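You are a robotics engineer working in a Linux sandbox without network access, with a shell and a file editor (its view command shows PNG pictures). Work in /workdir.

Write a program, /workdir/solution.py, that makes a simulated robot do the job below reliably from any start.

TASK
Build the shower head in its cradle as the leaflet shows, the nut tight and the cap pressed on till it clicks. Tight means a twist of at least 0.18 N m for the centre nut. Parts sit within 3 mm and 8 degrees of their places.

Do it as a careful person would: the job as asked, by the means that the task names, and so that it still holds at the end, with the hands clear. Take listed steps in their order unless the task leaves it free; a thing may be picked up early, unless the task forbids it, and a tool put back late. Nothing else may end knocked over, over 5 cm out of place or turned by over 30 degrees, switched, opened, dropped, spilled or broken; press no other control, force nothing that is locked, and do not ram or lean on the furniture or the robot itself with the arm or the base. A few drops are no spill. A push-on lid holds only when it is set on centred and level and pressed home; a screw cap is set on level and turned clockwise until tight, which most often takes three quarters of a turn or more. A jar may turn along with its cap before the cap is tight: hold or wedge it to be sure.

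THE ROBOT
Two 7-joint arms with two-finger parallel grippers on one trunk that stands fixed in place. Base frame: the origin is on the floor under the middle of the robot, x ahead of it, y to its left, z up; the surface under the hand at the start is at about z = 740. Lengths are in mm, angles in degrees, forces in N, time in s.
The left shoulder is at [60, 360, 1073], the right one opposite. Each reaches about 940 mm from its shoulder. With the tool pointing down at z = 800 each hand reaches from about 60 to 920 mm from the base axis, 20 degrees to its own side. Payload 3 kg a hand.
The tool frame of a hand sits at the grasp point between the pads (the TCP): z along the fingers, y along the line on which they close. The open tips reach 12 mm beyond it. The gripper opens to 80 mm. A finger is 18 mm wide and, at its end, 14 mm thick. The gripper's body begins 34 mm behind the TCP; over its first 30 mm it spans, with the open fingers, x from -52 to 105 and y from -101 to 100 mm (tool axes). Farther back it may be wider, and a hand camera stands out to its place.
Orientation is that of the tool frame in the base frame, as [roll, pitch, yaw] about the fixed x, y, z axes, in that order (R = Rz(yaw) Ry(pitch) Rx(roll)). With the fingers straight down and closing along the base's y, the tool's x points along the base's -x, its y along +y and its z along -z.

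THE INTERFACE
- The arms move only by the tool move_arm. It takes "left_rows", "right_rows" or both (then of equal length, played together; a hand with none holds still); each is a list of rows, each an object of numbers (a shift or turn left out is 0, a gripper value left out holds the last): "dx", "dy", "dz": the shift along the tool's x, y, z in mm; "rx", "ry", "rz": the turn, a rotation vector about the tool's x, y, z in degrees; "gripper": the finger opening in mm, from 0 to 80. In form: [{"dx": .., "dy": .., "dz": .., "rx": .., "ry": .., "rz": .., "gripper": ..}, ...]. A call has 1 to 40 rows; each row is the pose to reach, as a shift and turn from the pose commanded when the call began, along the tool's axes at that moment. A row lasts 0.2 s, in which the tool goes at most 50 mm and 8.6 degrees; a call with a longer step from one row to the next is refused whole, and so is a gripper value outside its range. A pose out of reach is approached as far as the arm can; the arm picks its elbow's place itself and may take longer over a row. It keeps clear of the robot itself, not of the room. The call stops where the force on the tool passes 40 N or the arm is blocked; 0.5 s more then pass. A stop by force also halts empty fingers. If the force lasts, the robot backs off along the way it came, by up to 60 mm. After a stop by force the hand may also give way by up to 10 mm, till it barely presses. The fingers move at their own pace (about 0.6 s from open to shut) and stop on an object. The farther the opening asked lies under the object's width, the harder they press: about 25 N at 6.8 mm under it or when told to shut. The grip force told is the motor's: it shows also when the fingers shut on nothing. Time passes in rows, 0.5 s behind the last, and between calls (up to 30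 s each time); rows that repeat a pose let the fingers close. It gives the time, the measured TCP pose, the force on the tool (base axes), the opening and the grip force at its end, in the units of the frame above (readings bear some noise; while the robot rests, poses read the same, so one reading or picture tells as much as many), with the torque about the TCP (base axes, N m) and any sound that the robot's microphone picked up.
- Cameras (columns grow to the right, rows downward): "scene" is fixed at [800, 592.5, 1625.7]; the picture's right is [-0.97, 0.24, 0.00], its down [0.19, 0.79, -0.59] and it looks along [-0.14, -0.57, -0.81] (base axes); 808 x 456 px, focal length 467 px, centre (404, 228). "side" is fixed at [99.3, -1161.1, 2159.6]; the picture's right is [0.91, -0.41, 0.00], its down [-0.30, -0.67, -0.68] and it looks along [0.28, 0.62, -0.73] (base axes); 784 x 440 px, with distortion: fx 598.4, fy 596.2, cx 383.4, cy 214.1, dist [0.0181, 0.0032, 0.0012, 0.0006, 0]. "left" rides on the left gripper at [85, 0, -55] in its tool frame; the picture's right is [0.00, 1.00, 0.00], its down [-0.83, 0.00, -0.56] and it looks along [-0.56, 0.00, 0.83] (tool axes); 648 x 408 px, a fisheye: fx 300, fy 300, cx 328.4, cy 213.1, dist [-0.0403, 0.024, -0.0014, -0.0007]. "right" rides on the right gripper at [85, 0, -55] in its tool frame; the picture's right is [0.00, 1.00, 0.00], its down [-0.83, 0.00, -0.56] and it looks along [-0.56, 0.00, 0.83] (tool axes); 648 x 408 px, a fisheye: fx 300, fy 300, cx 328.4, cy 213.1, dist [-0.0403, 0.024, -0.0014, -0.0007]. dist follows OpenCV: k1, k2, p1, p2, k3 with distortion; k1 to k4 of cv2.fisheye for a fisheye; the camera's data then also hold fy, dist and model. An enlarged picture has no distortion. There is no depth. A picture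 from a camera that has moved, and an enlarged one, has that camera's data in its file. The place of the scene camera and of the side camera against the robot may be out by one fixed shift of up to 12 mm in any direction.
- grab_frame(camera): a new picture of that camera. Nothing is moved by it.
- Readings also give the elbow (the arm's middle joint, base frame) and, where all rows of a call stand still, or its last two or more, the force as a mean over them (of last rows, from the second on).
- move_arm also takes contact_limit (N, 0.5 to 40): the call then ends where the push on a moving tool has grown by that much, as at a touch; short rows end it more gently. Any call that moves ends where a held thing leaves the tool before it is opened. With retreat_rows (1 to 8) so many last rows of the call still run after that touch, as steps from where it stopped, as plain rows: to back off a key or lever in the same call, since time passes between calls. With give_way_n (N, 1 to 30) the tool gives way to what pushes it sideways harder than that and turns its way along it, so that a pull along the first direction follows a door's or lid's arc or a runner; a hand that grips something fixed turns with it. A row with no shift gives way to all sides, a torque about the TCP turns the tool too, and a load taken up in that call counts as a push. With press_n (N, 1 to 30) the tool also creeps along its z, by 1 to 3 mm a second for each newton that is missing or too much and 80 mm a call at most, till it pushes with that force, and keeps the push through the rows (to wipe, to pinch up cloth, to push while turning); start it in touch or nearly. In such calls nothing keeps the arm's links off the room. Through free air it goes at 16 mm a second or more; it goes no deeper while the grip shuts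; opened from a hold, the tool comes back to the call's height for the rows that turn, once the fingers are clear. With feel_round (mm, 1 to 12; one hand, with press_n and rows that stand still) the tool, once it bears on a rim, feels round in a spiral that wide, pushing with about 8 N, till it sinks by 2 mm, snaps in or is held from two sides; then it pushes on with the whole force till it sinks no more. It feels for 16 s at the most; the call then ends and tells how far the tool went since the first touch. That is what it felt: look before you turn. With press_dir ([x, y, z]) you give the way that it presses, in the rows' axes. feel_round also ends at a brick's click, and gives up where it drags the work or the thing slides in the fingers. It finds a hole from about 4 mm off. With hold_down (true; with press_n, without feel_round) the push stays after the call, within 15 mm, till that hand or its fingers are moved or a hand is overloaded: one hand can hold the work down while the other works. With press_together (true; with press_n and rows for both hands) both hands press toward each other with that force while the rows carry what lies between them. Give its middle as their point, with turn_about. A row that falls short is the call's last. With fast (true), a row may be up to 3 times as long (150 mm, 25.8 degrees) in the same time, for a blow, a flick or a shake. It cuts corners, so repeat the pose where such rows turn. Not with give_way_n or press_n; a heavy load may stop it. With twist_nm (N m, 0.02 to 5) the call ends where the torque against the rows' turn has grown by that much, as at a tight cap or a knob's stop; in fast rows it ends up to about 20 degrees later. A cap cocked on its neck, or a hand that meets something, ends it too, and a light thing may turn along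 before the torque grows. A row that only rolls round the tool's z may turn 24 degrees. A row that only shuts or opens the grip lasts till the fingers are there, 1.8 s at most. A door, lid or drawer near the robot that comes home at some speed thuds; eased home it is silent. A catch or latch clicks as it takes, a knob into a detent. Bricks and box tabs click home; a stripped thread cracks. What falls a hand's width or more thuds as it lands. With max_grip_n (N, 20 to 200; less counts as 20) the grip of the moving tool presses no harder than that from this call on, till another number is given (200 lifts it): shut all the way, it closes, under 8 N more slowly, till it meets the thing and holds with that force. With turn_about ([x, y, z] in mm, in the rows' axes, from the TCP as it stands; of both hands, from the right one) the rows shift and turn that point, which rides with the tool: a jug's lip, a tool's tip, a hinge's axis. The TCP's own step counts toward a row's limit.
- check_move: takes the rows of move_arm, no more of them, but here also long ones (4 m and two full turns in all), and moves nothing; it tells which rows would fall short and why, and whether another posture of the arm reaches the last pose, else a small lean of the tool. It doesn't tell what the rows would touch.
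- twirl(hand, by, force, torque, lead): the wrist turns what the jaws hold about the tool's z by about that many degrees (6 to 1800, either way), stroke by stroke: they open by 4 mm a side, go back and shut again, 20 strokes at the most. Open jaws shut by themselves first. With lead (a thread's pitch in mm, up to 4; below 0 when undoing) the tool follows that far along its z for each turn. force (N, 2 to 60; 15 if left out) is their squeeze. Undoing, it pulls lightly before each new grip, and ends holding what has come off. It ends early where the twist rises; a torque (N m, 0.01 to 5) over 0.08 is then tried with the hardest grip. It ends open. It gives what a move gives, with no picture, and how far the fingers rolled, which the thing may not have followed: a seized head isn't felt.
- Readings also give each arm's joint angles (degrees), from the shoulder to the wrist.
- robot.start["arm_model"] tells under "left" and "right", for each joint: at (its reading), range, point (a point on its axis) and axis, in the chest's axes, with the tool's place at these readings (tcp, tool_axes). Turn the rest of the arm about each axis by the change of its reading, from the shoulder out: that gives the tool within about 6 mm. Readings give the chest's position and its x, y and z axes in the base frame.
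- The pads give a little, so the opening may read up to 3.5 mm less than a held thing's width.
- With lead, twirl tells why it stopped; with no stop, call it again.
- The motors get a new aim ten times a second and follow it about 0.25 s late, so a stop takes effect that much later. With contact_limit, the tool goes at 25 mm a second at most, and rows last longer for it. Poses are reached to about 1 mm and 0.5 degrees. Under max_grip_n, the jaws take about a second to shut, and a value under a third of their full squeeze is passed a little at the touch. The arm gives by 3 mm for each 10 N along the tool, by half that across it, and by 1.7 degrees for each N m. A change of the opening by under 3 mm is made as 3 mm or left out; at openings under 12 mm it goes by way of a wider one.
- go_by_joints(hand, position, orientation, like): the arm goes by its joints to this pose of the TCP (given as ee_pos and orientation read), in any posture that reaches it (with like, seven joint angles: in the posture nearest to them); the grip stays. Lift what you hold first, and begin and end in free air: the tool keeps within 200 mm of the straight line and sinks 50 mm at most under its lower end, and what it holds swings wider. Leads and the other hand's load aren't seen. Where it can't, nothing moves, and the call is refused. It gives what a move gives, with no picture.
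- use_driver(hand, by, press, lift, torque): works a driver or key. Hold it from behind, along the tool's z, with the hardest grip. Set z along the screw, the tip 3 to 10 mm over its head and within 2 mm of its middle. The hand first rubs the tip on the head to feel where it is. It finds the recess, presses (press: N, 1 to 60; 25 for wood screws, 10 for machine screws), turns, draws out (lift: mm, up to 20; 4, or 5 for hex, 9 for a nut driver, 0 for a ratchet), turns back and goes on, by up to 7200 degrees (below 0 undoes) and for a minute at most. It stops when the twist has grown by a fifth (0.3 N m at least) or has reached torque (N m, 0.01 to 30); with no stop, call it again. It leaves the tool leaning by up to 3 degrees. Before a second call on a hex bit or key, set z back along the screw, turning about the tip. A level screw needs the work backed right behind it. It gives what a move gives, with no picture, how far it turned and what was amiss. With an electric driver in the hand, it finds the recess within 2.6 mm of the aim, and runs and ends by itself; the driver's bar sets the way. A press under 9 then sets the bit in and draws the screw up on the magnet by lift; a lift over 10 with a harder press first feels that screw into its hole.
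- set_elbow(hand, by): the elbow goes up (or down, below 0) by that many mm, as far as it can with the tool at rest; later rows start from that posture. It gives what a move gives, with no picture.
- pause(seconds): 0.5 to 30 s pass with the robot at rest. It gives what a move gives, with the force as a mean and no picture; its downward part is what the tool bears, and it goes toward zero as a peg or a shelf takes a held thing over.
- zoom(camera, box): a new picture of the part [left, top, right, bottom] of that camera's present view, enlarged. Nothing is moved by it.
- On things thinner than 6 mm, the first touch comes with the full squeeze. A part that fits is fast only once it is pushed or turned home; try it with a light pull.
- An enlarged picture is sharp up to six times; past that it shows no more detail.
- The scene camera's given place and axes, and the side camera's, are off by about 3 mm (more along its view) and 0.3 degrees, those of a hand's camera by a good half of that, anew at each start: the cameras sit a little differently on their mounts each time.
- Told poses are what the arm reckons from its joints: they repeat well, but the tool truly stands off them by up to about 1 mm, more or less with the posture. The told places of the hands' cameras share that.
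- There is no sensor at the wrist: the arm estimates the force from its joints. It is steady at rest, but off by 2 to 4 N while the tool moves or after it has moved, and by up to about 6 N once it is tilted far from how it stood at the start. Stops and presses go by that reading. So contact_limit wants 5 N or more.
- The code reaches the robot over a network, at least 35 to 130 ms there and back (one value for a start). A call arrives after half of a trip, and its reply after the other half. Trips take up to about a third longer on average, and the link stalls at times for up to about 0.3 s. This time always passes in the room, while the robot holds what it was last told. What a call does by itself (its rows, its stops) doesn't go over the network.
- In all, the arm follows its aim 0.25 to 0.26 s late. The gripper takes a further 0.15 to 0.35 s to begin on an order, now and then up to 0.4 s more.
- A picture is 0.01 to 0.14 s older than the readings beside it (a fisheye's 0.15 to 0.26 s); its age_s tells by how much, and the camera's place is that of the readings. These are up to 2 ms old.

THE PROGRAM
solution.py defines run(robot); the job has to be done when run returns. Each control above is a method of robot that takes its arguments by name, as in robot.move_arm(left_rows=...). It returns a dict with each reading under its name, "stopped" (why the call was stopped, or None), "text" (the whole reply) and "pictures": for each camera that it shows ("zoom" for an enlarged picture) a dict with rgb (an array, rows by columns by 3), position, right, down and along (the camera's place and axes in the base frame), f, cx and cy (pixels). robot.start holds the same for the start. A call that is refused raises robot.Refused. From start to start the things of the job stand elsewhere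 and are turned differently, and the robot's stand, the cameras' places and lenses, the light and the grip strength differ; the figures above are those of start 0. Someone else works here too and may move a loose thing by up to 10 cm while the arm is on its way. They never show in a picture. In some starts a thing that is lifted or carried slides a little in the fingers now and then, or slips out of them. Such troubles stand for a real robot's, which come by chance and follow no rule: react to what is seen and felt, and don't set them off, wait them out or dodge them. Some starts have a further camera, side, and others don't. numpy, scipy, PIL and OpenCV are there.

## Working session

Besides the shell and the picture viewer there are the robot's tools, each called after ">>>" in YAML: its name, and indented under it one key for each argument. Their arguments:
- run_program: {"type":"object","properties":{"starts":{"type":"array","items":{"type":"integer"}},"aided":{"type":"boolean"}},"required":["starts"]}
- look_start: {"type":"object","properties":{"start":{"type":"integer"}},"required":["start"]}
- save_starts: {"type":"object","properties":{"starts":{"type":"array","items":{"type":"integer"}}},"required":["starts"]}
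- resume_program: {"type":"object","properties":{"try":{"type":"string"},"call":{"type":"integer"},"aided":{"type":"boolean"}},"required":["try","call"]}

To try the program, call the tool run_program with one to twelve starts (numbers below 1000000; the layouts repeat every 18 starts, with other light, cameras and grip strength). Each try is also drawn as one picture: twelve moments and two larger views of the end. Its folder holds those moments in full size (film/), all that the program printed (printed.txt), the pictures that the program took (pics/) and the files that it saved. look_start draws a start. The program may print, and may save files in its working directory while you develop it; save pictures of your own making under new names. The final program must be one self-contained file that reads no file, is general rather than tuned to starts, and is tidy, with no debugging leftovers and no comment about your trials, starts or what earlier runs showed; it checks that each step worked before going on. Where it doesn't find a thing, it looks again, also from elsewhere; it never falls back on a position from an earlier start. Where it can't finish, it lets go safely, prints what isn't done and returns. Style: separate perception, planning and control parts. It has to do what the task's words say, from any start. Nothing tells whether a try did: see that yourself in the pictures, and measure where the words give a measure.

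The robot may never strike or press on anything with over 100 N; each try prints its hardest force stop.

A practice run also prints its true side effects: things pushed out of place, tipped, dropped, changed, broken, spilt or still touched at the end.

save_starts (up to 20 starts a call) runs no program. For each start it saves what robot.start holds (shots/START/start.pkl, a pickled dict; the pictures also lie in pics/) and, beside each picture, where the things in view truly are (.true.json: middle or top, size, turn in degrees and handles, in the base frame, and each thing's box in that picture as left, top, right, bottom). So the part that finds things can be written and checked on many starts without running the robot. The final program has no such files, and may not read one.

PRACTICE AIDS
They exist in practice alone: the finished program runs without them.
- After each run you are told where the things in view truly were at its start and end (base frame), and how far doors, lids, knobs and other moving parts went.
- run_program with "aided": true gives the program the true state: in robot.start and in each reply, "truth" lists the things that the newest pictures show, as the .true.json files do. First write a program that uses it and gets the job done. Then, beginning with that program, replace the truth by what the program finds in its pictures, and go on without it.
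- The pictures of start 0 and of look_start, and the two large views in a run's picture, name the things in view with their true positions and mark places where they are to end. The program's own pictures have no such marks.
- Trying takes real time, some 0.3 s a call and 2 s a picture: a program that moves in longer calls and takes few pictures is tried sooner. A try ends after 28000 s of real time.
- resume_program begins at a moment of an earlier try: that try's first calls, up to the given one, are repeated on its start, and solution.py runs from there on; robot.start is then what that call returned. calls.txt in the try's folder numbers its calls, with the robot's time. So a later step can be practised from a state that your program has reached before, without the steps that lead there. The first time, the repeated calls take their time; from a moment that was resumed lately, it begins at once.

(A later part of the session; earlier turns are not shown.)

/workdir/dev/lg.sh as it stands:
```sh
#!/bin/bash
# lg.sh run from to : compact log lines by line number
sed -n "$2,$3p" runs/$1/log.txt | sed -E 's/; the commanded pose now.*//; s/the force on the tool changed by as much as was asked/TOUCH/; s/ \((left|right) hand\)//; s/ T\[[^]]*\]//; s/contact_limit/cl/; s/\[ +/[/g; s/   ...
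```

```bash
cd /workdir && cat dev/src/45_stray.py dev/src/50_plan.py dev/hooks.py dev/e9.py
```

```text
class Hunt:
    """Finds a dropped part in several pictures, whichever way up it has come to rest.

    `rest` tells, for sets of points, how far they have to rise to lie on what is under them.
    """
    TILTS = [(0, 55), (60, 125), (150, 180)]

    def __init__(self, views, model, table_tint, known, rest):
        self.views, self.model, self.known, self.rest = views, model, known, rest
        self.random = np.random.default_rng(0)
        self.surface = model.surface - UP * model.height / 2
        self.filling = self.surface[::len(self.surface) // 40 + 1] * (1 if model.by_wall else 0.85)
        points, tangents = model.outline(UP)
        chosen = slice(None, None, len(points) // 90 + 1)
        self.edges, self.tangents = points[chosen] - UP * model.height / 2, tangents[chosen]
        self.tints = [self._unexplained_tint(view, table_tint) for view in views]

    def _unexplained_tint(self, view, table_tint):
        features = colour_features(view.rgb)
        shares = tint_shares(features - table_colour(features.reshape(-1, 3), table_tint))
        share = shares[..., list(TINTS).index(self.model.tint)].astype(np.float32)
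        for thing in self.known:
            if thing.model.tint == self.model.tint and not thing.model.by_wall:
                pixels = view.project(thing.surface())
                cv2.fillConvexPoly(share, cv2.convexHull(np.int32(np.clip(pixels, -2000, 2000))), 0.5)
        return share

    def _resting(self, places, rotations):
        """Poses of the part's middle."""
        frames = np.tile(np.eye(4), (len(places), 1, 1))
        frames[:, :3, :3], frames[:, :2, 3] = rotations, places
        frames[:, 2, 3] = self.rest(apply_each(frames, self.surface))
        return frames

    def _scores(self, frames, doubt):
        scores = 0
        for view in self.views:
            pixels, ahead = (view.project(apply_each(frames, self.edges + step * self.tangents)) for step in (0, 0.1))
            normals = unit(ahead - pixels + 1e-9)[..., ::-1] * [1, -1]
            blur = np.clip(0.5 * doubt * view.scale(frames[0, :3, 3]), 1, 6)
            strength = view.edge_strength(pixels, normals, round(blur))
            scores += np.mean(strength / (strength + 0.02), axis=1)
        return scores / len(self.views) + 0.5 * self._tint_match(frames)

    def _tint_match(self, frames):
        return np.mean([sample(tint, view.project(apply_each(frames, self.filling)))
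                        for view, tint in zip(self.views, self.tints)], axis=(0, 2))

    def _search(self, centre, reach, tilts):
        """The best of many poses, bred through ever smaller changes."""
        random, count = self.random, 2000 + int(reach ** 2)
        angles = Rotation.from_euler("ZYZ", random.uniform([0, tilts[0], 0], [360, tilts[1], 60], (count, 3)), True)
        places = centre[:2] + reach * np.sqrt(random.random((count, 1))) * unit(random.normal(size=(count, 2)))
        frames = self._resting(places, angles.as_matrix())
        for doubt in np.array([4, 3, 2.2, 1.6, 1.1, 0.8, 0.6]) * (1.5 if self.model.large else 1):
            best = frames[np.argsort(-self._scores(frames, doubt))[:60]]
            frames = np.repeat(best, 20, axis=0)
            changes = random.normal(0, 0.6 * doubt, (len(frames), 5))
            changes[::20] = 0
            frames = self._resting(frames[:, :2, 3] + changes[:, 3:],
                                   turn(np.degrees(changes[:, :3] / self.model.radius)) @ frames[:, :3, :3])
        return frames[0] @ pose(-UP * self.model.height / 2)

    def _refined(self, guess):
        """The part near a guess, and the share of its outline that the pictures bear out."""
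        model, part = self.model, Thing(self.model, guess)
        doubt = np.array([1, 1, 1.5, 80 / model.radius, 80 / model.radius, 2 * bool(model.sixfold)])
        for view in self.views:
            part.pose = EdgeFit(view, part, doubt, self.known).solve().pose
        doubt *= [0.4, 0.4, 0.1, 0.2, 0.2, 0.2]
        return part, np.mean([EdgeFit(view, part, doubt, self.known).solve().support for view in self.views])

    def find(self, centre, reach):
        """The part, if it shows within reach of the centre."""
        model = self.model
        attitudes = self.TILTS[:1 if model.large else 2 if model.reversible else 3]
        part, support = max((self._refined(self._search(centre, reach, tilts)) for tilts in attitudes),
                            key=lambda result: result[1])
        if model.reversible and tilt_of(part.pose) > 90:
            part.pose = part.pose @ pose(UP * model.height, turn((180, 0, 0)))
        return part if support > 0.58 and self._tint_match(pose(part.middle, part.pose[:3, :3]))[0] > 0.35 else None


# ------------------------------------------------------------------ planning

class Arm:
    """What an arm reaches, and how its wrist gets from one pose to another.

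    Where a method takes `tools`, that is one tool pose or an array of them.
    """
    FOLD, STRETCH = 235.0, 710.0    # usable distances from shoulder to wrist
    HAND, WRIST_OFFSET = 207.0, 88.0
    FOREARM_RADIUS = 62.0
    ROLL_RANGE = 150.0              # usable roll of the last joint to either side of its middle
    STROKE = 128.0                  # the part of it that is used for screwing

    def __init__(self, shoulder):
        self.shoulder = shoulder
        self.side = np.sign(shoulder[1])

    def neutral_yaw(self, points):
        """The tool's yaw with the last joint in the middle of its range."""
        return heading(points - self.shoulder) - 45.0 * self.side

    def yaw(self, tools):
        """The way the camera faces, counted so that the last joint never wraps."""
        return self.neutral_yaw(tools[..., :3, 3]) + self.roll(tools)

    def roll(self, tools):
        """How far the last joint is from the middle of its range."""
        across, along = tools[..., :3, 0], tools[..., :3, 2]
        facing = along * across[..., 2:] / (along[..., 2:] - 1) - across
        return wrap(heading(facing) - self.neutral_yaw(tools[..., :3, 3]))

    def wrist(self, tools):
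        """The middle of the wrist and the axis of its hinge."""
        axis = tools[..., :3, 2]
        end = tools[..., :3, 3] - self.HAND * axis
        hinge = unit(np.cross(axis, end - self.shoulder))
        return end - self.WRIST_OFFSET * np.cross(hinge, axis), hinge

    def stretch(self, tools):
        return np.linalg.norm(self.wrist(tools)[0] - self.shoulder, axis=-1)

    def reaches(self, tools):
        """Whether the arm reaches these poses and can rise from them."""
        spans = self.wrist(tools)[0] - self.shoulder
        return ((np.abs(self.roll(tools)) < self.ROLL_RANGE) & (np.linalg.norm(spans, axis=-1) < self.STRETCH)
                & (np.linalg.norm(spans[..., :2], axis=-1) > self.FOLD))

    def forearm(self, tools):
        """Points along the middle of the wrist and the forearm, which bulges to the left (first axis)."""
        wrist, hinge = self.wrist(tools)
        back = unit(self.shoulder - wrist)
        return np.array([wrist + length * back - left * hinge
                         for left, reach in ((0, 300), (35, 150), (70, 120)) for length in range(0, reach, 30)])

    def line(self, start, end, shift, angle):
        """Poses on the straight way, at most `shift` mm and `angle` degrees apart."""
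        spin = self.yaw(end) - self.yaw(start)
        swing = turn_vector(turn(-spin * UP) @ end[:3, :3] @ start[:3, :3].T)
        way = end[:3, 3] - start[:3, 3]
        count = max(1, math.ceil(max(np.linalg.norm(way) / shift,
                                     np.linalg.norm(swing + spin * UP) / angle * 1.03)))
        return [pose(start[:3, 3] + share * way,
                     turn(share * spin * UP) @ turn(share * swing) @ start[:3, :3])
                for share in np.arange(1, count + 1) / count]


# ================= DEV ONLY =================
import pickle as _pk, os as _os, sys as _sys, traceback as _tb
np.set_printoptions(precision=2, suppress=True, linewidth=200)
_LOG = open('log.txt', 'w')
def log(*a):
    print(*a, file=_LOG); _LOG.flush()
_STD = ('t:', 'left_', 'right_', 'chest', 'left joints', 'right joints')
_SEEN = {}
def _truth(s):
    T = s.truth
    if isinstance(T, dict): T = [t for v in T.values() for t in (v['things'] if isinstance(v, dict) and 'things' in v else v if isinstance(v, list) else [])]
    for t in T:
        if not isinstance(t, dict) or 'centre' not in t: continue
        key = (t['name'], *t['centre'], t.get('yaw'), t.get('tilt'))
        if key not in _SEEN:
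            _SEEN[key] = 1; log('   TRUE #%d %s %s yaw %s tilt %s' % (s.n, t['name'], t['centre'], t.get('yaw'), t.get('tilt')))
class _Proxy:
    def __init__(s, robot):
        s._r = robot; s.start = robot.start; s.Refused = robot.Refused; s.n = 0; s.truth = {}; s.last = robot.start; s.t = 0
    def __getattr__(s, name):
        f = getattr(s._r, name)
        def call(**kw):
            s.n += 1
            try: r = f(**kw)
            except s.Refused as e:
                log('#%d %s REFUSED %s' % (s.n, name, e)); raise
            if 'truth' in r: s.truth = r['truth']; _truth(s)
            if name in ('zoom', 'grab_frame'): return r
            s.last = r; s.t = r.get('t', s.t)
            h = kw.get('hand') or ('left' if 'left_rows' in kw else 'right')
            rows = kw.get(h + '_rows')
            o = {k: v for k, v in kw.items() if not k.endswith('_rows') and k != 'hand'}
            extra = ' | '.join(l for l in r['text'].split('\n') if not l.startswith(_STD))
            if name == 'check_move':
                if 'fall short' in extra: log('#%d check %s' % (s.n, extra))
                return r
            log('#%d t=%s %s %s n=%s g=%s %s -> %s %s F%s T%s w=%s gf=%s J%s %s' % (s.n, r.get('t'), h[0].upper(), name if name != 'move_arm' else '', len(rows) if rows else '', rows[-1].get('gripper', '') if rows else '', o or '',
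                r.get(h + '_ee_pos'), r.get(h + '_orientation'), r.get(h + '_wrist_force'), r.get(h + '_wrist_torque'), r.get(h + '_gripper_width'), r.get(h + '_grasp_force'), str([round(a) for a in r.get(h + '_joint angles', [])]).replace(' ', ''), extra))
            return r
        return call
_PROXY = [None]; _FITS = []
_solve = EdgeFit.solve
def _solve_logged(self):
    f = _solve(self); n = _PROXY[0].n if _PROXY[0] else 0; k = len(_FITS); _FITS.append(1)
    m = self.thing.model
    log('   fit%d #%d %s %s tilt %.1f yaw %.1f sup %.2f n %d (moved %s)' % (k, n, m.name, f.pose[:3, 3], tilt_of(f.pose), yaw_of(f.pose), f.support, f.count, f.pose[:3, 3] - self.thing.pose[:3, 3]))
    _os.makedirs('fits', exist_ok=True)
    im = (255 * (self.view.rgb[..., ::-1] / 255.) ** 0.7).astype(np.uint8).copy()
    if f.count:
        for u in self.view.project(apply(f.pose, self.points)):
            cv2.circle(im, (int(u[0] * 16), int(u[1] * 16)), 14, (0, 255, 0) if f.support > .55 else (0, 0, 255), -1, cv2.LINE_AA, 4)
    im = cv2.rotate(im, cv2.ROTATE_180).copy()
    cv2.putText(im, '%d #%d %s %.2f' % (k, n, m.name, f.support), (5, 22), 0, .7, (0, 255, 255), 2)
    cv2.imwrite('fits/%03d.jpg' % k, im)
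    return f
EdgeFit.solve = _solve_logged
def _desc(a):
    if isinstance(a, Step): return a.model.name + ('' if a.socket is None else str(a.socket))
    if isinstance(a, Thing): return '%s@%s tilt %.1f yaw %.1f' % (a.model.name, a.pose[:3, 3], tilt_of(a.pose), yaw_of(a.pose))
    if isinstance(a, Grasp): return 'grasp(%s %s yaw %.0f lean %.0f open %.0f cost %.1f)' % (_desc(a.part), 'L' if a.arm.side > 0 else 'R', a.arm.yaw(a.tool), -np.degrees(np.arcsin(a.local[2, 0])), a.opening, a.cost)
    if isinstance(a, np.ndarray) and a.shape == (4, 4): return '%s yaw %.1f' % (a[:3, 3], yaw_of(a))
    if isinstance(a, np.ndarray) and a.shape == (3,): return str(a)
    if isinstance(a, (World, TopView, Hand)) or callable(a): return ''
    return str(a)
def _wrap(cls, name, after=None):
    f = cls.__dict__[name]
    if isinstance(f, staticmethod): return
    def g(self, *a, **k):
        log('>> %s %s  [call %d]' % (name, ' '.join(_desc(x) for x in a), _PROXY[0].n))
        try: r = f(self, *a, **k)
        except Trouble as e:
            log('!! TROUBLE in %s: %s' % (name, e)); raise
        if r is not None: log('<< %s %s' % (name, _desc(r)))
        if after: after(self, *a)
        return r
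    setattr(cls, name, g)
_NS = [0]
def _after_update(w, tv):
    log('   loose', [(t.model.name[:9], *np.round(t.middle).astype(int).tolist()) for t in w.loose])
    COL = np.array([(90,60,30),(255,255,255),(0,0,0),(0,255,0),(255,120,0),(0,0,255),(0,200,200),(0,130,255),(110,150,190)], float)
    sh, seen = tv.layer(7); im = (np.stack(list(sh.values()), -1)[..., :9] @ COL * seen[..., None]).astype(np.uint8)
    im[w.fixtures > 10] = im[w.fixtures > 10] * .5 + [60, 0, 60]; im[w.fixtures == 10] = (20, 70, 130)
    for x in w.things(): cv2.circle(im, tuple(int(v) for v in ((x.middle[:2] - AREA_CORNER) / 2)[::-1]), int(x.model.radius / 2 + 3), (255, 0, 255), 1)
    cv2.imwrite('survey%d.png' % _NS[0], im[::-1, ::-1]); _NS[0] += 1
if 'Fitter' in globals():
    for _n in [n for n, f in vars(Fitter).items() if callable(f) and n not in ('__init__', 'use', 'build', 'check_load', 'measure_load', 'persist', 'look_down', 'recover')]: _wrap(Fitter, _n)
    _wrap(Fitter, 'measure_load', lambda s: log('   load', s.hand.load.pose[:3, 3], turn_vector(np.diag([-1., 1, -1]) @ s.hand.load.pose[:3, :3] @ turn([0, 0, -yaw_of(pose(rotation=np.diag([-1., 1, -1])) @ s.hand.load.pose)]))))
    _wrap(World, 'update', _after_update)
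    _wrap(Lookout, 'find_world', lambda s: log('   offsets', [h.offset for h in s.hands], [h.mount[:3, 3] for h in s.hands]))
_main = globals().get('run')
def run(robot):
    _PROXY[0] = p = _Proxy(robot)
    try:
        (globals().get('experiment') or _main)(p)
    except Exception:
        log(_tb.format_exc()); raise
_travel = Hand.travel
_INJ = dict(rng=None, done=set(), f=None)
def _travel_drop(h, goal, terrain, opening=None):
    f, rng = _INJ['f'], _INJ['rng']
    if h.load and f.world and apart(goal @ h.load.pose, f.world.housing.pose) < 50 and f.steps_done not in _INJ['done']:
        _INJ['done'].add(f.steps_done)
        model = h.load.model
        if rng.random() < P_DROP:
            d = rng.uniform(90, 150) if model.large else rng.uniform(45, 105)
            route = plan_route(h.arm, h.pose, goal, terrain, np.vstack([hand_points(0, h.opening), h.load.surface()]), 35)
            ds = [apart(p @ h.load.pose, f.world.housing.pose) for p in route]
            k = next((i for i, x in enumerate(ds) if x < d), len(ds) - 1)
            h.move(*route[:k + 1], step=22, rest=0)
            log('DROP', model.name, 'd=%.0f' % ds[k], h.held.pose[:3, 3])
            h.load = None
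            h.follow([h.pose] * 3, min(80, model.width + 20))
            raise Trouble('TEST DROP ' + model.name)
    return _travel(h, goal, terrain, opening)
Hand.travel = _travel_drop
_init = Fitter.__init__
def _init2(s, robot):
    _init(s, robot); _INJ['f'] = s; _INJ['rng'] = np.random.default_rng(int(np.asarray(robot.start['pictures']['left']['rgb']).sum()))
Fitter.__init__ = _init2
P_DROP = 0.35
```

```bash
cd /workdir && for s in 210 211 212 213 214 215; do echo "== $s"; cat runs/029_start$s/printed.txt | cut -c1-170 | head -30; done; tail -30 runs/029_start211/log.txt | cut -c1-220
```

```text
== 210
Trying again: TEST DROP seal.
Trying again: TEST DROP rain pod.
Trying again: TEST DROP mist pod.
Trying again: TEST DROP spray face.
Trying again: the centre nut slipped out of the left hand.
The head stays turned in its cradle.
Trying again: TEST DROP trim cap.
Trying again: the trim cap isn't where it was seen.
Trying again: there is no clear way to the trim cap.
Stopped: the trim cap isn't where it was seen. Not done: trim cap.
== 211
Trying again: TEST DROP seal.
Trying again: the seal slipped out of the left hand.
Trying again: TEST DROP pod carrier.
== 212
Trying again: TEST DROP flow limiter.
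Trying again: the seal slipped out of the left hand.
Stopped: the flow limiter is nowhere to be seen. Not done: flow limiter, seal, pod carrier, rain pod, rain pod, rain pod, mist pod, mist pod, mist pod, turbine, spray fac
== 213
Trying again: TEST DROP strainer.
Trying again: the fingers don't get at the strainer where it has fallen.
Trying again: the fingers don't get at the strainer where it has fallen.
Stopped: the fingers don't get at the strainer where it has fallen. Not done: strainer, flow limiter, seal, pod carrier, rain pod, rain pod, rain pod, mist pod, mist pod,
== 214
Trying again: TEST DROP seal.
Trying again: TEST DROP rain pod.
Trying again: the fingers don't get at the rain pod where it has fallen.
Trying again: the fingers don't get at the rain pod where it has fallen.
Stopped: the fingers don't get at the rain pod where it has fallen. Not done: rain pod, mist pod, mist pod, mist pod, turbine, spray face, centre nut, trim cap.
== 215
Trying again: TEST DROP flow limiter.
Trying again: a move was refused: row 1 steps farther than a row can; nothing moved.
Trying again: a move was refused: row 1 steps farther than a row can; nothing moved.
Trying again: TEST DROP seal.
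Trying again: TEST DROP pod carrier.
Trying again: TEST DROP rain pod.
Trying again: the rain pod lies in the housing, but not in its place.
Trying again: the rain pod isn't where it was seen.
Trying again: TEST DROP mist pod.
Trying again: TEST DROP trim cap.
Trying again: the trim cap isn't where it was seen.
Trying again: the trim cap isn't where it was seen.
Stopped: the trim cap isn't where it was seen. Not done: trim cap.
#235 t=461.1 L  n=18 g=34.0  -> [763.9, 246.0, 865.8] [178.9, -0.3, 125.0] F[-0.4, -0.6, -0.8] T[0.1, -0.07, 0.1] w=34.0 gf=0.0 J[-11,46,26,86,-24,53,-32] 
   fit94 #236 pod carrier [765.13 245.49 751.29] tilt 0.2 yaw 0.1 sup 0.97 n 804 (moved [ 0.78 -0.21  1.27])
#237 t=463.1 L  n=5 g=  -> [765.4, 245.4, 800.3] [-180.0, 0.4, 126.3] F[-0.4, 3.3, -3.8] T[-0.29, 0.05, -0.01] w=34.0 gf=0.0 J[-11,53,25,84,-27,48,-30] 
#238 t=465.5 L  n=9 g= {'contact_limit': 7.0} -> [765.4, 245.8, 772.2] [179.9, 0.0, 126.3] F[-1.7, 1.1, -1.8] T[-0.01, -0.14, 0.35] w=34.0 gf=0.0 J[-10,56,24,83,-28,47,-30] 
#239 t=467.3 L  n=2 g=0.0 {'max_grip_n': 30.0} -> [765.5, 245.8, 772.2] [179.9, 0.0, 126.3] F[-2.2, 1.2, -0.6] T[-0.05, -0.04, 0.32] w=23.0 gf=28.9 J[-10,56,24,83,-28,47,-30] 
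#240 t=468.1 L  n=1 g=  -> [765.4, 245.8, 772.2] [179.9, 0.0, 126.3] F[-1.7, 1.0, -1.7] T[-0.03, -0.2, 0.35] w=23.0 gf=29.4 J[-10,56,24,83,-28,47,-30] 
   TRUE #241 pod carrier [765.0, 245.0, 772.0] yaw -90.0 tilt 0
#241 t=469.3 L  n=3 g=  -> [765.2, 245.8, 786.9] [179.9, 0.0, 126.3] F[-1.9, 1.6, -1.5] T[-0.06, -0.23, -0.04] w=23.0 gf=29.9 J[-10,54,24,83,-27,48,-30] 
<< take grasp(pod carrier@[765.13 245.49 751.29] tilt 0.2 yaw 0.1 L yaw -54 lean -0 open 34 cost 3.9)
>> insert pod carrier  [call 241]
   TRUE #242 pod carrier [694.0, 126.0, 865.0] yaw -95.0 tilt 0
#242 t=472.6 L  n=13 g=  -> [694.2, 125.8, 879.6] [179.8, 0.0, 125.9] F[-2.4, 2.4, -3.2] T[-0.2, -0.14, 0.12] w=22.5 gf=28.5 J[-6,40,30,97,-25,51,-19] 
DROP pod carrier d=87 [693.96 125.51 858.69]
   TRUE #243 pod carrier [710.0, 149.0, 792.0] yaw -85.0 tilt 40
#243 t=474.2 L  n=3 g=44.0  -> [694.2, 125.6, 879.6] [179.9, 0.0, 125.9] F[-2.3, 2.6, -2.0] T[-0.23, -0.12, 0.11] w=43.5 gf=0.0 J[-6,40,31,97,-25,51,-19] 
!! TROUBLE in insert: TEST DROP pod carrier
>> clear_hands   [call 243]
>> let_go   [call 243]
#244 t=475.2 L  n=2 g=  -> [693.8, 125.5, 901.3] [179.8, 0.0, 125.9] F[-1.7, 2.5, -3.3] T[-0.19, -0.18, -0.09] w=43.5 gf=0.0 J[-6,38,31,96,-24,53,-20] 
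#245 t=478.4 L  n=13 g=  -> [399.7, 399.3, 1020.2] [-179.7, 0.1, -179.6] F[-0.1, 2.0, -0.3] T[-0.07, 0.02, -0.01] w=43.5 gf=0.1 J[-27,-36,20,159,14,56,-18] 
>> inspect pod carrier  [call 245]
#246 t=485.3 L  n=28 g=80.0  -> [631.0, 60.6, 914.7] [180.0, -0.3, 145.8] F[0.0, 1.6, -3.0] T[-0.19, -0.05, 0.04] w=79.7 gf=0.0 J[-5,33,36,104,-24,52,9] 
   fit95 #247 housing [650.25  50.15 740.41] tilt 0.0 yaw -0.0 sup 0.85 n 281 (moved [ 0.02  0.3  -0.23])
   fit96 #247 pod carrier [649.71  49.21 810.3 ] tilt 1.5 yaw 0.2 sup 0.22 n 778 (moved [-0.54 -0.93  3.05])
   fit97 #247 pod carrier [649.84  49.21 812.07] tilt 3.3 yaw -0.2 sup 0.23 n 776 (moved [-0.41 -0.93  4.83])
>> retrieve Model(name='pod carrier', tint='pale', profile=[(6.7, 0), (73.5, 0), (73.5, 3.8), (12, 3.8), (12, 14), (11, 15), (6.7, 15)], edges=[(73.5, 3.1), (73.5, 0.3), (6.7, 15), (12, 13.9)], walls=[], sixfold=[(4.9, 3
>> find_stray Model(name='pod carrier', tint='pale', profile=[(6.7, 0), (73.5, 0), (73.5, 3.8), (12, 3.8), (12, 14), (11, 15), (6.7, 15)], edges=[(73.5, 3.1), (73.5, 0.3), (6.7, 15), (12, 13.9)], walls=[], sixfold=[(4.9,
#248 t=489.6 L  n=15 g=80.0  -> [608.8, 27.5, 1005.1] [180.0, -10.0, -152.8] F[-0.8, 0.5, -2.3] T[-0.09, 0.07, 0.01] w=79.7 gf=0.1 J[2,26,31,96,-5,66,61] 
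#250 t=493.9 L  n=18 g=80.0  -> [627.0, 92.9, 1005.3] [-180.0, -10.0, 117.5] F[-0.1, 0.1, -1.0] T[0.0, -0.05, 0.02] w=79.7 gf=0.1 J[-9,28,42,97,-25,73,-22] 
#252 t=498.3 L  n=18 g=80.0  -> [692.4, 73.2, 1005.6] [180.0, -10.0, 27.3] F[-2.3, 1.9, -0.7] T[-0.2, -0.29, -0.03] w=79.7 gf=0.1 J[-15,37,52,92,-42,64,-104] 
```

```bash
cd /workdir && grep -n "nut slipped" runs/029_start210/log.txt; grep -n "^>>\|^!!" runs/029_start210/log.txt | sed -n '/take grasp(centre nut/,$p' | cut -c1-150 | head -120; ls runs/029_start211; cat runs/029_start211/*.txt | grep -i -m5 "memory\|kill"
```

```text
1041:!! TROUBLE in insert: the centre nut slipped out of the left hand
1026:>> take grasp(centre nut@[836.   428.   740.39] tilt 0.0 yaw 0.0 L yaw -42 lean -0 open 40 cost 1.0)   [call 516]
1038:>> insert centre nut  [call 524]
1041:!! TROUBLE in insert: the centre nut slipped out of the left hand
1042:>> clear_hands   [call 525]
1043:>> let_go   [call 525]
1046:>> inspect centre nut  [call 527]
1052:>> retrieve Model(name='centre nut', tint='brass', profile=[(5.4, 0), (15, 0), (15, 12), (5.4, 12)], edges=[(5.4, 12), (15, 11.5), (15, 0.4)], wa
1053:>> find_stray Model(name='centre nut', tint='brass', profile=[(5.4, 0), (15, 0), (15, 12), (5.4, 12)], edges=[(5.4, 12), (15, 11.5), (15, 0.4)], 
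1070:>> survey   [call 537]
1086:>> update   [call 564]
1088:>> find_stray Model(name='centre nut', tint='brass', profile=[(5.4, 0), (15, 0), (15, 12), (5.4, 12)], edges=[(5.4, 12), (15, 11.5), (15, 0.4)], 
1104:>> gather   [call 570]
1105:>> choose centre nut  [call 570]
1107:>> take grasp(centre nut@[838.   356.   740.39] tilt 0.0 yaw 0.0 L yaw -48 lean -0 open 40 cost 2.4)   [call 570]
1118:>> insert centre nut  [call 577]
1121:>> measure_load   [call 578]
1125:>> sighted_seat centre nut  [call 579]
1128:>> lower_onto [748.93  -0.27 835.43] yaw 104.1 centre nut 9.2  [call 580]
1164:>> inspect centre nut  [call 591]
1170:>> is_seated centre nut@[749.28  -0.68 843.63] tilt 0.6 yaw -0.8 centre nut  [call 594]
1172:>> run_nut_down   [call 594]
1173:>> surround centre nut@[749.28  -0.68 843.63] tilt 0.6 yaw -0.8 55.371144067283865  [call 594]
1177:>> nut_gap   [call 597]
1201:>> surround centre nut@[748.22   0.26 841.79] tilt 0.0 yaw 0.0 55.40014424330579  [call 603]
1204:>> nut_gap   [call 605]
1234:>> surround centre nut@[748.27   0.48 841.25] tilt 0.0 yaw 0.0 55.41623109184802  [call 611]
1237:>> nut_gap   [call 613]
1251:>> surround centre nut@[748.26   0.08 839.92] tilt 0.0 yaw 0.0 55.389853877416996  [call 619]
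1254:>> nut_gap   [call 621]
1276:>> surround centre nut@[748.19   0.31 838.96] tilt 0.0 yaw 0.0 55.40188071438013  [call 627]
1279:>> nut_gap   [call 629]
1291:>> surround centre nut@[748.17   0.03 837.8 ] tilt 0.0 yaw 0.0 55.383026028963926  [call 635]
1294:>> nut_gap   [call 637]
1316:>> surround centre nut@[748.23   0.42 836.98] tilt 0.0 yaw 0.0 55.41096160297289  [call 643]
1319:>> nut_gap   [call 645]
1322:>> tighten_nut   [call 646]
1323:>> surround centre nut@[748.26   0.67 836.76] tilt 0.0 yaw 0.0 -86.0  [call 646]
1325:>> nut_gap   [call 647]
1332:>> short_stroke centre nut@[749.71   0.61 837.05] tilt 0.0 yaw 0.0  [call 652]
1350:>> surround centre nut@[749.71   0.61 836.85] tilt 0.0 yaw 0.0 -86.0  [call 661]
1352:>> short_stroke centre nut@[749.71   0.61 836.85] tilt 0.0 yaw 0.0  [call 662]
1369:>> surround centre nut@[749.71   0.61 836.65] tilt 0.0 yaw 0.0 -86.0  [call 671]
1371:>> short_stroke centre nut@[749.71   0.61 836.65] tilt 0.0 yaw 0.0  [call 672]
1388:>> surround centre nut@[749.71   0.61 836.45] tilt 0.0 yaw 0.0 -86.0  [call 681]
1390:>> short_stroke centre nut@[749.71   0.61 836.45] tilt 0.0 yaw 0.0  [call 682]
1418:>> surround centre nut@[749.71   0.61 836.25] tilt 0.0 yaw 0.0 -86.0  [call 691]
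1420:>> short_stroke centre nut@[749.71   0.61 836.25] tilt 0.0 yaw 0.0  [call 692]
1439:>> surround centre nut@[749.71   0.61 836.05] tilt 0.0 yaw 0.0 -86.0  [call 701]
1441:>> short_stroke centre nut@[749.71   0.61 836.05] tilt 0.0 yaw 0.0  [call 702]
1462:>> surround centre nut@[749.71   0.61 835.85] tilt 0.0 yaw 0.0 -86.0  [call 711]
1464:>> short_stroke centre nut@[749.71   0.61 835.85] tilt 0.0 yaw 0.0  [call 712]
1481:>> surround centre nut@[749.71   0.61 835.65] tilt 0.0 yaw 0.0 -86.0  [call 721]
1483:>> short_stroke centre nut@[749.71   0.61 835.65] tilt 0.0 yaw 0.0  [call 722]
1508:>> surround centre nut@[749.71   0.61 835.45] tilt 0.0 yaw 0.0 -86.0  [call 731]
1510:>> short_stroke centre nut@[749.71   0.61 835.45] tilt 0.0 yaw 0.0  [call 732]
1597:>> surround centre nut@[749.71   0.61 835.25] tilt 0.0 yaw 0.0 -86.0  [call 741]
1599:>> short_stroke centre nut@[749.71   0.61 835.25] tilt 0.0 yaw 0.0  [call 742]
1683:>> surround centre nut@[749.71   0.61 835.19] tilt 0.0 yaw 0.0 -86.0  [call 751]
1685:>> short_stroke centre nut@[749.71   0.61 835.19] tilt 0.0 yaw 0.0  [call 752]
1775:>> nut_gap   [call 765]
1778:>> turn_back   [call 766]
1784:>> surround spray face@[747.96  -0.71 815.39] tilt 0.0 yaw -1.0 -80.57273326700903  [call 768]
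1855:>> surround spray face@[747.96  -0.71 815.39] tilt 0.0 yaw -1.0 -81.31349037299847  [call 777]
1922:>> surround spray face@[747.96  -0.71 815.39] tilt 0.0 yaw -1.0 -68.12652694851504  [call 786]
1981:>> surround spray face@[747.96  -0.71 815.39] tilt 0.0 yaw -1.0 -77.27349225230576  [call 795]
2024:>> bring_in trim cap  [call 802]
2025:>> gather   [call 802]
2026:>> choose trim cap  [call 802]
2028:>> take grasp(trim cap@[568.   392.   740.39] tilt 0.0 yaw 0.0 L yaw -42 lean -0 open 48 cost -1.0)   [call 802]
2053:>> insert trim cap  [call 809]
2059:!! TROUBLE in insert: TEST DROP trim cap
2060:>> clear_hands   [call 811]
2061:>> let_go   [call 811]
2064:>> inspect trim cap  [call 813]
2070:>> retrieve Model(name='trim cap', tint='dark', profile=[(15.3, 0), (19, 0), (19, 14), (16.9, 16), (0, 16), (0, 13), (15.3, 13)], edges=[(19, 14)
2071:>> find_stray Model(name='trim cap', tint='dark', profile=[(15.3, 0), (19, 0), (19, 14), (16.9, 16), (0, 16), (0, 13), (15.3, 13)], edges=[(19, 1
2094:>> survey   [call 823]
2110:>> update   [call 850]
2112:>> find_stray Model(name='trim cap', tint='dark', profile=[(15.3, 0), (19, 0), (19, 14), (16.9, 16), (0, 16), (0, 13), (15.3, 13)], edges=[(19, 1
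2135:>> take grasp(trim cap@[679.54  84.97 757.33] tilt 178.3 yaw 7.1 L yaw -58 lean -25 open 48 cost 87.3)  [call 856]
2146:>> put_aside   [call 863]
2149:>> measure_load   [call 864]
2161:>> survey   [call 869]
2177:>> update   [call 896]
2179:>> find_stray Model(name='trim cap', tint='dark', profile=[(15.3, 0), (19, 0), (19, 14), (16.9, 16), (0, 16), (0, 13), (15.3, 13)], edges=[(19, 1
2202:>> take grasp(trim cap@[526.66 384.11 757.62] tilt 178.4 yaw 174.4 L yaw -11 lean -30 open 48 cost 73.6)  [call 902]
2206:!! TROUBLE in take: the trim cap isn't where it was seen
2207:!! TROUBLE in retrieve: the trim cap isn't where it was seen
2208:>> clear_hands   [call 904]
2209:>> let_go   [call 904]
2212:>> retrieve Model(name='trim cap', tint='dark', profile=[(15.3, 0), (19, 0), (19, 14), (16.9, 16), (0, 16), (0, 13), (15.3, 13)], edges=[(19, 14)
2213:>> find_stray Model(name='trim cap', tint='dark', profile=[(15.3, 0), (19, 0), (19, 14), (16.9, 16), (0, 16), (0, 13), (15.3, 13)], edges=[(19, 1
2235:>> survey   [call 912]
2252:>> update   [call 940]
2254:>> find_stray Model(name='trim cap', tint='dark', profile=[(15.3, 0), (19, 0), (19, 14), (16.9, 16), (0, 16), (0, 13), (15.3, 13)], edges=[(19, 1
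2277:>> take grasp(trim cap@[526.25 384.23 757.63] tilt 178.6 yaw 160.6 L yaw 29 lean -30 open 48 cost 74.3)  [call 946]
2287:!! TROUBLE in take: there is no clear way to the trim cap
2288:!! TROUBLE in retrieve: there is no clear way to the trim cap
2289:>> clear_hands   [call 952]
2290:>> let_go   [call 952]
2294:>> retrieve Model(name='trim cap', tint='dark', profile=[(15.3, 0), (19, 0), (19, 14), (16.9, 16), (0, 16), (0, 13), (15.3, 13)], edges=[(19, 14)
2295:>> find_stray Model(name='trim cap', tint='dark', profile=[(15.3, 0), (19, 0), (19, 14), (16.9, 16), (0, 16), (0, 13), (15.3, 13)], edges=[(19, 1
2317:>> survey   [call 961]
2333:>> update   [call 988]
2335:>> find_stray Model(name='trim cap', tint='dark', profile=[(15.3, 0), (19, 0), (19, 14), (16.9, 16), (0, 16), (0, 13), (15.3, 13)], edges=[(19, 1
2358:>> take grasp(trim cap@[526.45 384.01 757.83] tilt 178.2 yaw 165.5 L yaw -20 lean -30 open 48 cost 73.5)  [call 994]
2362:!! TROUBLE in take: the trim cap isn't where it was seen
2363:!! TROUBLE in retrieve: the trim cap isn't where it was seen
2364:!! TROUBLE in bring_in: the trim cap isn't where it was seen
2365:>> clear_hands   [call 996]
2366:>> let_go   [call 996]
calls.txt
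film
film.png
fits
log.txt
pics
printed.txt
solution.py
survey0.png
survey1.png
survey2.png
```

```bash
cd /workdir && dev/lg.sh 029_start210 1322 1352 200; echo ...; dev/lg.sh 029_start210 1481 1560 170 
```

```text
>> tighten_nut [call 646]
>> surround centre nut@[748.26 0.67 836.76] tilt 0.0 yaw 0.0 -86.0 [call 646]
#647 t=1276.9 L n=21 g= -> [747.9, 0.1, 851.3] [-179.9, -0.3, 93.8] F[0.1, -0.2, 1.1] w=40.2 gf=0.0 J[25,58,4,60,-4,62,-57] 
>> nut_gap [call 647]
 fit248 #648 centre nut [749.71 0.61 837.05] tilt 0.2 yaw 0.0 sup 0.90 n 130 (moved [1.46 -0.06 0.29])
<< nut_gap 1.8610276966398516
#649 t=1281.7 R n=17 g=0.0 -> [708.4, -108.5, 852.7] [-179.7, 58.2, -109.5] F[-0.9, -2.0, 1.0] w=0.0 gf=23.7 J[27,39,-15,105,101,52,-134] 
#650 t=1283.7 R n=7 g= -> [723.8, -70.5, 844.0] [180.0, 58.1, -110.2] F[1.4, -3.3, 0.0] w=0.0 gf=23.3 J[30,44,-16,99,103,50,-131] 
#651 t=1286.5 R n=16 g= {'cl': 7.0} -> [724.5, -70.5, 839.8] [180.0, 58.1, -110.2] F[1.8, -2.7, 1.0] w=0.0 gf=23.8 J[30,44,-15,98,103,50,-131] stopped in row 11: TOUCH
#652 t=1289.0 R n=10 g= {'press_n': 18, 'hold_down': True, 'press_dir': [0.849, -0.0, 0.528]} -> [725.4, -70.0, 839.9] [-179.8, 58.4, -109.9] F[2.1, -2.5, 18.1] w=0.0 gf=23.7 J[30,44,-15,98,103,50,-13
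>> short_stroke centre nut@[749.71 0.61 837.05] tilt 0.0 yaw 0.0 [call 652]
 TRUE #653 centre nut [749.0, 1.0, 842.0] yaw 142.0 tilt 0
#653 t=1291.1 L n=2 g=0.0 {'max_grip_n': 30.0} -> [749.1, 0.7, 852.2] [179.9, -0.2, 94.1] F[4.9, -0.3, 0.9] w=28.3 gf=24.8 J[25,58,4,60,-4,62,-57] 
#654 t=1291.9 L n=1 g= -> [749.1, 0.7, 852.2] [179.9, -0.3, 94.1] F[5.2, -0.5, 0.9] w=28.3 gf=24.4 J[25,58,4,60,-4,62,-57] 
 TRUE #655 centre nut [749.0, 1.0, 842.0] yaw 133.0 tilt 0
#655 t=1293.0 L n=3 g= -> [749.1, 0.7, 852.1] [179.9, -0.4, 85.7] F[6.1, 0.1, 2.1] w=28.3 gf=24.6 J[25,58,5,60,-5,62,-64] 
 TRUE #656 centre nut [749.0, 1.0, 842.0] yaw 125.0 tilt 0
#656 t=1294.2 L n=3 g= -> [749.2, 0.7, 852.1] [180.0, -0.5, 77.8] F[2.5, 0.2, 1.7] w=28.3 gf=24.1 J[24,59,6,60,-7,62,-72] 
 TRUE #657 centre nut [749.0, 1.0, 842.0] yaw 117.0 tilt 0
#657 t=1295.3 L n=3 g= -> [749.2, 0.7, 852.1] [179.8, -0.2, 69.9] F[4.8, -2.6, 1.0] w=28.3 gf=24.3 J[23,58,8,60,-8,62,-79] 
 TRUE #658 centre nut [749.0, 1.0, 842.0] yaw 109.0 tilt 0
#658 t=1296.5 L n=3 g= -> [749.3, 0.7, 852.0] [179.9, -0.1, 61.7] F[5.2, -0.9, 1.4] w=28.3 gf=24.7 J[22,59,9,60,-9,62,-87] 
 TRUE #659 centre nut [749.0, 1.0, 842.0] yaw 101.0 tilt 0
#659 t=1297.7 L n=3 g= -> [749.3, 0.6, 852.0] [179.9, -0.2, 53.9] F[4.3, -2.4, 0.7] w=28.3 gf=24.3 J[21,59,10,60,-10,62,-94] 
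 TRUE #660 centre nut [749.0, 1.0, 842.0] yaw 93.0 tilt 0
#660 t=1298.8 L n=3 g= -> [749.3, 0.6, 852.0] [179.8, -0.3, 45.8] F[6.5, -1.8, 0.7] w=28.3 gf=24.2 J[21,59,12,60,-12,62,-102] 
#661 t=1301.6 L n=3 g=40.0 -> [749.0, 0.6, 852.3] [179.8, -0.3, 45.8] F[0.2, 1.7, 1.0] w=40.6 gf=0.2 J[21,59,12,60,-12,62,-102] 
<< short_stroke False
>> surround centre nut@[749.71 0.61 836.85] tilt 0.0 yaw 0.0 -86.0 [call 661]
#662 t=1304.0 L n=9 g= -> [748.9, 0.7, 850.3] [-179.9, 0.2, 94.1] F[-0.3, -0.1, 1.9] w=40.6 gf=0.1 J[25,59,5,60,-4,62,-57] 
>> short_stroke centre nut@[749.71 0.61 836.85] tilt 0.0 yaw 0.0 [call 662]
...
>> surround centre nut@[749.71 0.61 835.65] tilt 0.0 yaw 0.0 -86.0 [call 721]
#722 t=1384.2 L n=9 g= -> [750.3, -0.4, 849.9] [-179.9, -0.4, 93.9] F[0.8, -1.3, 0.7] w=40.2 gf=0.1 J[23,60,8,59,-8,63,-55] stops so far: 1, the hardest at 40 N
>> short_stroke centre nut@[749.71 0.61 835.65] tilt 0.0 yaw 0.0 [call 722]
 TRUE #723 rubber seal [750.0, 2.0, 804.0] yaw -169.0 tilt 0
#723 t=1386.0 L n=2 g=0.0 {'max_grip_n': 30.0} -> [750.2, -0.4, 849.9] [-179.9, -0.4, 93.8] F[1.5, -1.4, 0.5] w=28.3 gf=27.7 J[23,60,8,59,-8,63,-55] stops so far: 1, the 
#724 t=1386.7 L n=1 g= -> [750.2, -0.4, 849.9] [-179.9, -0.4, 93.8] F[2.1, -1.5, 0.5] w=28.3 gf=27.6 J[23,60,8,59,-8,63,-55] stops so far: 1, the hardest at 40 N
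 TRUE #725 centre nut [750.0, 1.0, 841.0] yaw 158.0 tilt 0
#725 t=1387.9 L n=3 g= -> [750.1, -0.4, 849.9] [-179.9, -0.4, 86.1] F[0.8, 0.2, 1.7] w=28.3 gf=27.2 J[22,60,9,59,-9,63,-63] stops so far: 1, the hardest at 40 N
 TRUE #726 centre nut [750.0, 1.0, 841.0] yaw 150.0 tilt 0
#726 t=1389.0 L n=3 g= -> [750.0, -0.3, 849.8] [-179.8, -0.4, 77.8] F[-0.4, 0.3, 2.1] w=28.3 gf=27.8 J[22,60,10,59,-10,63,-70] stops so far: 1, the hardest at 40 N
 TRUE #727 centre nut [750.0, 1.0, 841.0] yaw 142.0 tilt 0
#727 t=1390.2 L n=3 g= -> [749.9, -0.3, 849.8] [-179.9, -0.5, 69.8] F[-1.6, 0.1, 2.6] w=28.3 gf=27.2 J[21,60,12,59,-12,63,-78] stops so far: 1, the hardest at 40 N
 TRUE #728 centre nut [750.0, 1.0, 841.0] yaw 134.0 tilt 0
#728 t=1391.4 L n=3 g= -> [749.8, -0.2, 849.8] [-179.9, -0.2, 61.8] F[1.2, 0.8, 1.9] w=28.3 gf=27.2 J[20,60,13,59,-13,62,-86] stops so far: 1, the hardest at 40 N
 TRUE #729 centre nut [750.0, 1.0, 841.0] yaw 127.0 tilt 0
#729 t=1392.5 L n=3 g= -> [749.7, -0.1, 849.7] [-179.9, -0.2, 54.0] F[-1.2, -0.7, 3.0] w=28.3 gf=27.2 J[19,60,14,59,-14,62,-93] stops so far: 1, the hardest at 40 N
 TRUE #730 white strainer [750.0, 1.0, 793.0] yaw -81.0 tilt 0
 TRUE #730 rain pod [771.0, -39.0, 821.0] yaw 82.0 tilt 0
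 TRUE #730 mist pod [795.0, -1.0, 821.0] yaw 121.0 tilt 0
 TRUE #730 mist pod [727.0, 41.0, 821.0] yaw -108.0 tilt 0
 TRUE #730 rain pod [703.0, 1.0, 821.0] yaw 170.0 tilt 0
 TRUE #730 pulse turbine [749.0, 1.0, 816.0] yaw -33.0 tilt 0
 TRUE #730 spray face [749.0, 1.0, 825.0] yaw -32.0 tilt 0
 TRUE #730 centre nut [750.0, 1.0, 841.0] yaw 121.0 tilt 0
#730 t=1393.7 L n=3 g= -> [749.7, -0.1, 849.7] [-179.9, -0.3, 46.1] F[0.3, -0.5, 1.0] w=28.3 gf=27.3 J[19,60,15,59,-15,63,-100] stops so far: 1, the hardest at 40 N
#731 t=1395.1 L n=3 g=40.0 -> [749.7, -0.1, 849.7] [-179.9, -0.2, 46.0] F[0.2, -0.4, 1.0] w=40.2 gf=0.1 J[19,60,15,59,-15,63,-100] stops so far: 1, the hardest at 40 N
<< short_stroke False
>> surround centre nut@[749.71 0.61 835.45] tilt 0.0 yaw 0.0 -86.0 [call 731]
#732 t=1397.4 L n=9 g= -> [749.9, 0.2, 849.6] [179.9, 0.0, 94.1] F[0.5, -0.6, 0.9] w=40.2 gf=0.1 J[23,59,8,60,-8,62,-55] stops so far: 1, the hardest at 40 N
>> short_stroke centre nut@[749.71 0.61 835.45] tilt 0.0 yaw 0.0 [call 732]
 TRUE #733 mist pod [725.0, -39.0, 821.0] yaw -178.0 tilt 0
#733 t=1399.2 L n=2 g=0.0 {'max_grip_n': 30.0} -> [750.0, 0.3, 849.5] [179.9, 0.0, 94.1] F[0.6, -0.7, 1.4] w=29.0 gf=26.8 J[23,59,8,60,-8,62,-55] stops so far: 1, the har
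 TRUE #734 shower housing [750.0, 1.0, 795.0] yaw -90.0 tilt 0
#734 t=1400.0 L n=1 g= -> [750.0, 0.3, 849.5] [179.9, 0.0, 94.1] F[1.3, -1.5, 1.4] w=29.0 gf=27.1 J[23,59,8,60,-8,62,-55] stops so far: 1, the hardest at 40 N
 TRUE #735 white strainer [750.0, 1.0, 793.0] yaw -82.0 tilt 0
 TRUE #735 flow limiter [750.0, 1.0, 802.0] yaw -136.0 tilt 0
 TRUE #735 rubber seal [750.0, 1.0, 804.0] yaw -171.0 tilt 0
 TRUE #735 pod carrier [749.0, 0.0, 814.0] yaw -92.0 tilt 0
 TRUE #735 rain pod [770.0, -40.0, 821.0] yaw 80.0 tilt 0
 TRUE #735 mist pod [795.0, -2.0, 821.0] yaw 120.0 tilt 0
 TRUE #735 rain pod [774.0, 39.0, 821.0] yaw 155.0 tilt 0
 TRUE #735 mist pod [728.0, 41.0, 821.0] yaw -109.0 tilt 0
 TRUE #735 rain pod [703.0, 2.0, 821.0] yaw 169.0 tilt 0
 TRUE #735 mist pod [724.0, -38.0, 821.0] yaw -180.0 tilt 0
 TRUE #735 pulse turbine [749.0, 0.0, 816.0] yaw -34.0 tilt 0
 TRUE #735 spray face [749.0, 1.0, 825.0] yaw -33.0 tilt 0
 TRUE #735 centre nut [750.0, 1.0, 841.0] yaw 119.0 tilt 0
 TRUE #735 shower housing [750.0, 1.0, 796.0] yaw -92.0 tilt 0
#735 t=1401.1 L n=3 g= -> [749.8, -0.1, 849.5] [180.0, -0.1, 86.2] F[1.7, -1.1, 1.3] w=29.0 gf=26.5 J[22,59,9,60,-9,62,-62] stops so far: 1, the hardest at 40 N
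#736 t=1402.3 L n=3 g= -> [749.8, -0.0, 849.5] [179.9, -0.1, 77.9] F[-0.6, -0.3, 1.7] w=28.7 gf=25.2 J[21,59,11,60,-11,62,-70] stops so far: 1, the hardest at 40 N
 TRUE #737 white strainer [750.0, 1.0, 793.0] yaw -84.0 tilt 0
 TRUE #737 flow limiter [750.0, 1.0, 802.0] yaw -137.0 tilt 0
 TRUE #737 rubber seal [750.0, 1.0, 804.0] yaw -172.0 tilt 0
 TRUE #737 pod carrier [749.0, 0.0, 814.0] yaw -94.0 tilt 0
 TRUE #737 rain pod [769.0, -41.0, 821.0] yaw 79.0 tilt 0
 TRUE #737 mist pod [795.0, -3.0, 821.0] yaw 118.0 tilt 0
 TRUE #737 rain pod [775.0, 38.0, 821.0] yaw 153.0 tilt 0
 TRUE #737 mist pod [729.0, 41.0, 821.0] yaw -111.0 tilt 0
 TRUE #737 rain pod [703.0, 4.0, 821.0] yaw 167.0 tilt 0
 TRUE #737 mist pod [723.0, -38.0, 821.0] yaw 179.0 tilt 0
 TRUE #737 pulse turbine [749.0, 0.0, 816.0] yaw -36.0 tilt 0
 TRUE #737 spray face [749.0, 1.0, 825.0] yaw -35.0 tilt 0
 TRUE #737 centre nut [750.0, 1.0, 841.0] yaw 116.0 tilt 0
 TRUE #737 shower housing [750.0, 1.0, 796.0] yaw -94.0 tilt 0
#737 t=1403.4 L n=3 g= -> [749.6, 0.2, 849.4] [179.9, -0.2, 70.3] F[0.2, -0.1, 1.9] w=28.3 gf=24.0 J[21,59,12,60,-12,62,-77] stops so far: 1, the hardest at 40 N
 TRUE #738 white strainer [750.0, 1.0, 793.0] yaw -89.0 tilt 0
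 TRUE #738 flow limiter [750.0, 1.0, 802.0] yaw -143.0 tilt 0
 TRUE #738 rubber seal [750.0, 1.0, 804.0] yaw -178.0 tilt 0
 TRUE #738 pod carrier [749.0, 0.0, 814.0] yaw -100.0 tilt 0
 TRUE #738 rain pod [765.0, -42.0, 821.0] yaw 73.0 tilt 0
 TRUE #738 mist pod [794.0, -8.0, 821.0] yaw 113.0 tilt 0
 TRUE #738 rain pod [778.0, 35.0, 821.0] yaw 147.0 tilt 0
 TRUE #738 mist pod [733.0, 43.0, 821.0] yaw -117.0 tilt 0
 TRUE #738 rain pod [704.0, 8.0, 821.0] yaw 161.0 tilt 0
 TRUE #738 mist pod [719.0, -35.0, 821.0] yaw 173.0 tilt 0
 TRUE #738 pulse turbine [748.0, 1.0, 816.0] yaw -41.0 tilt 0
 TRUE #738 spray face [749.0, 1.0, 825.0] yaw -40.0 tilt 0
 TRUE #738 centre nut [749.0, 1.0, 841.0] yaw 109.0 tilt 0
 TRUE #738 shower housing [749.0, 1.0, 796.0] yaw -99.0 tilt 0
#738 t=1405.3 L n=3 g= -> [749.3, 0.2, 849.2] [180.0, -0.2, 61.8] F[1.0, -2.3, 1.9] w=28.3 gf=23.8 J[20,60,13,60,-13,62,-85] stops so far: 1, the hardest at 40 N
```

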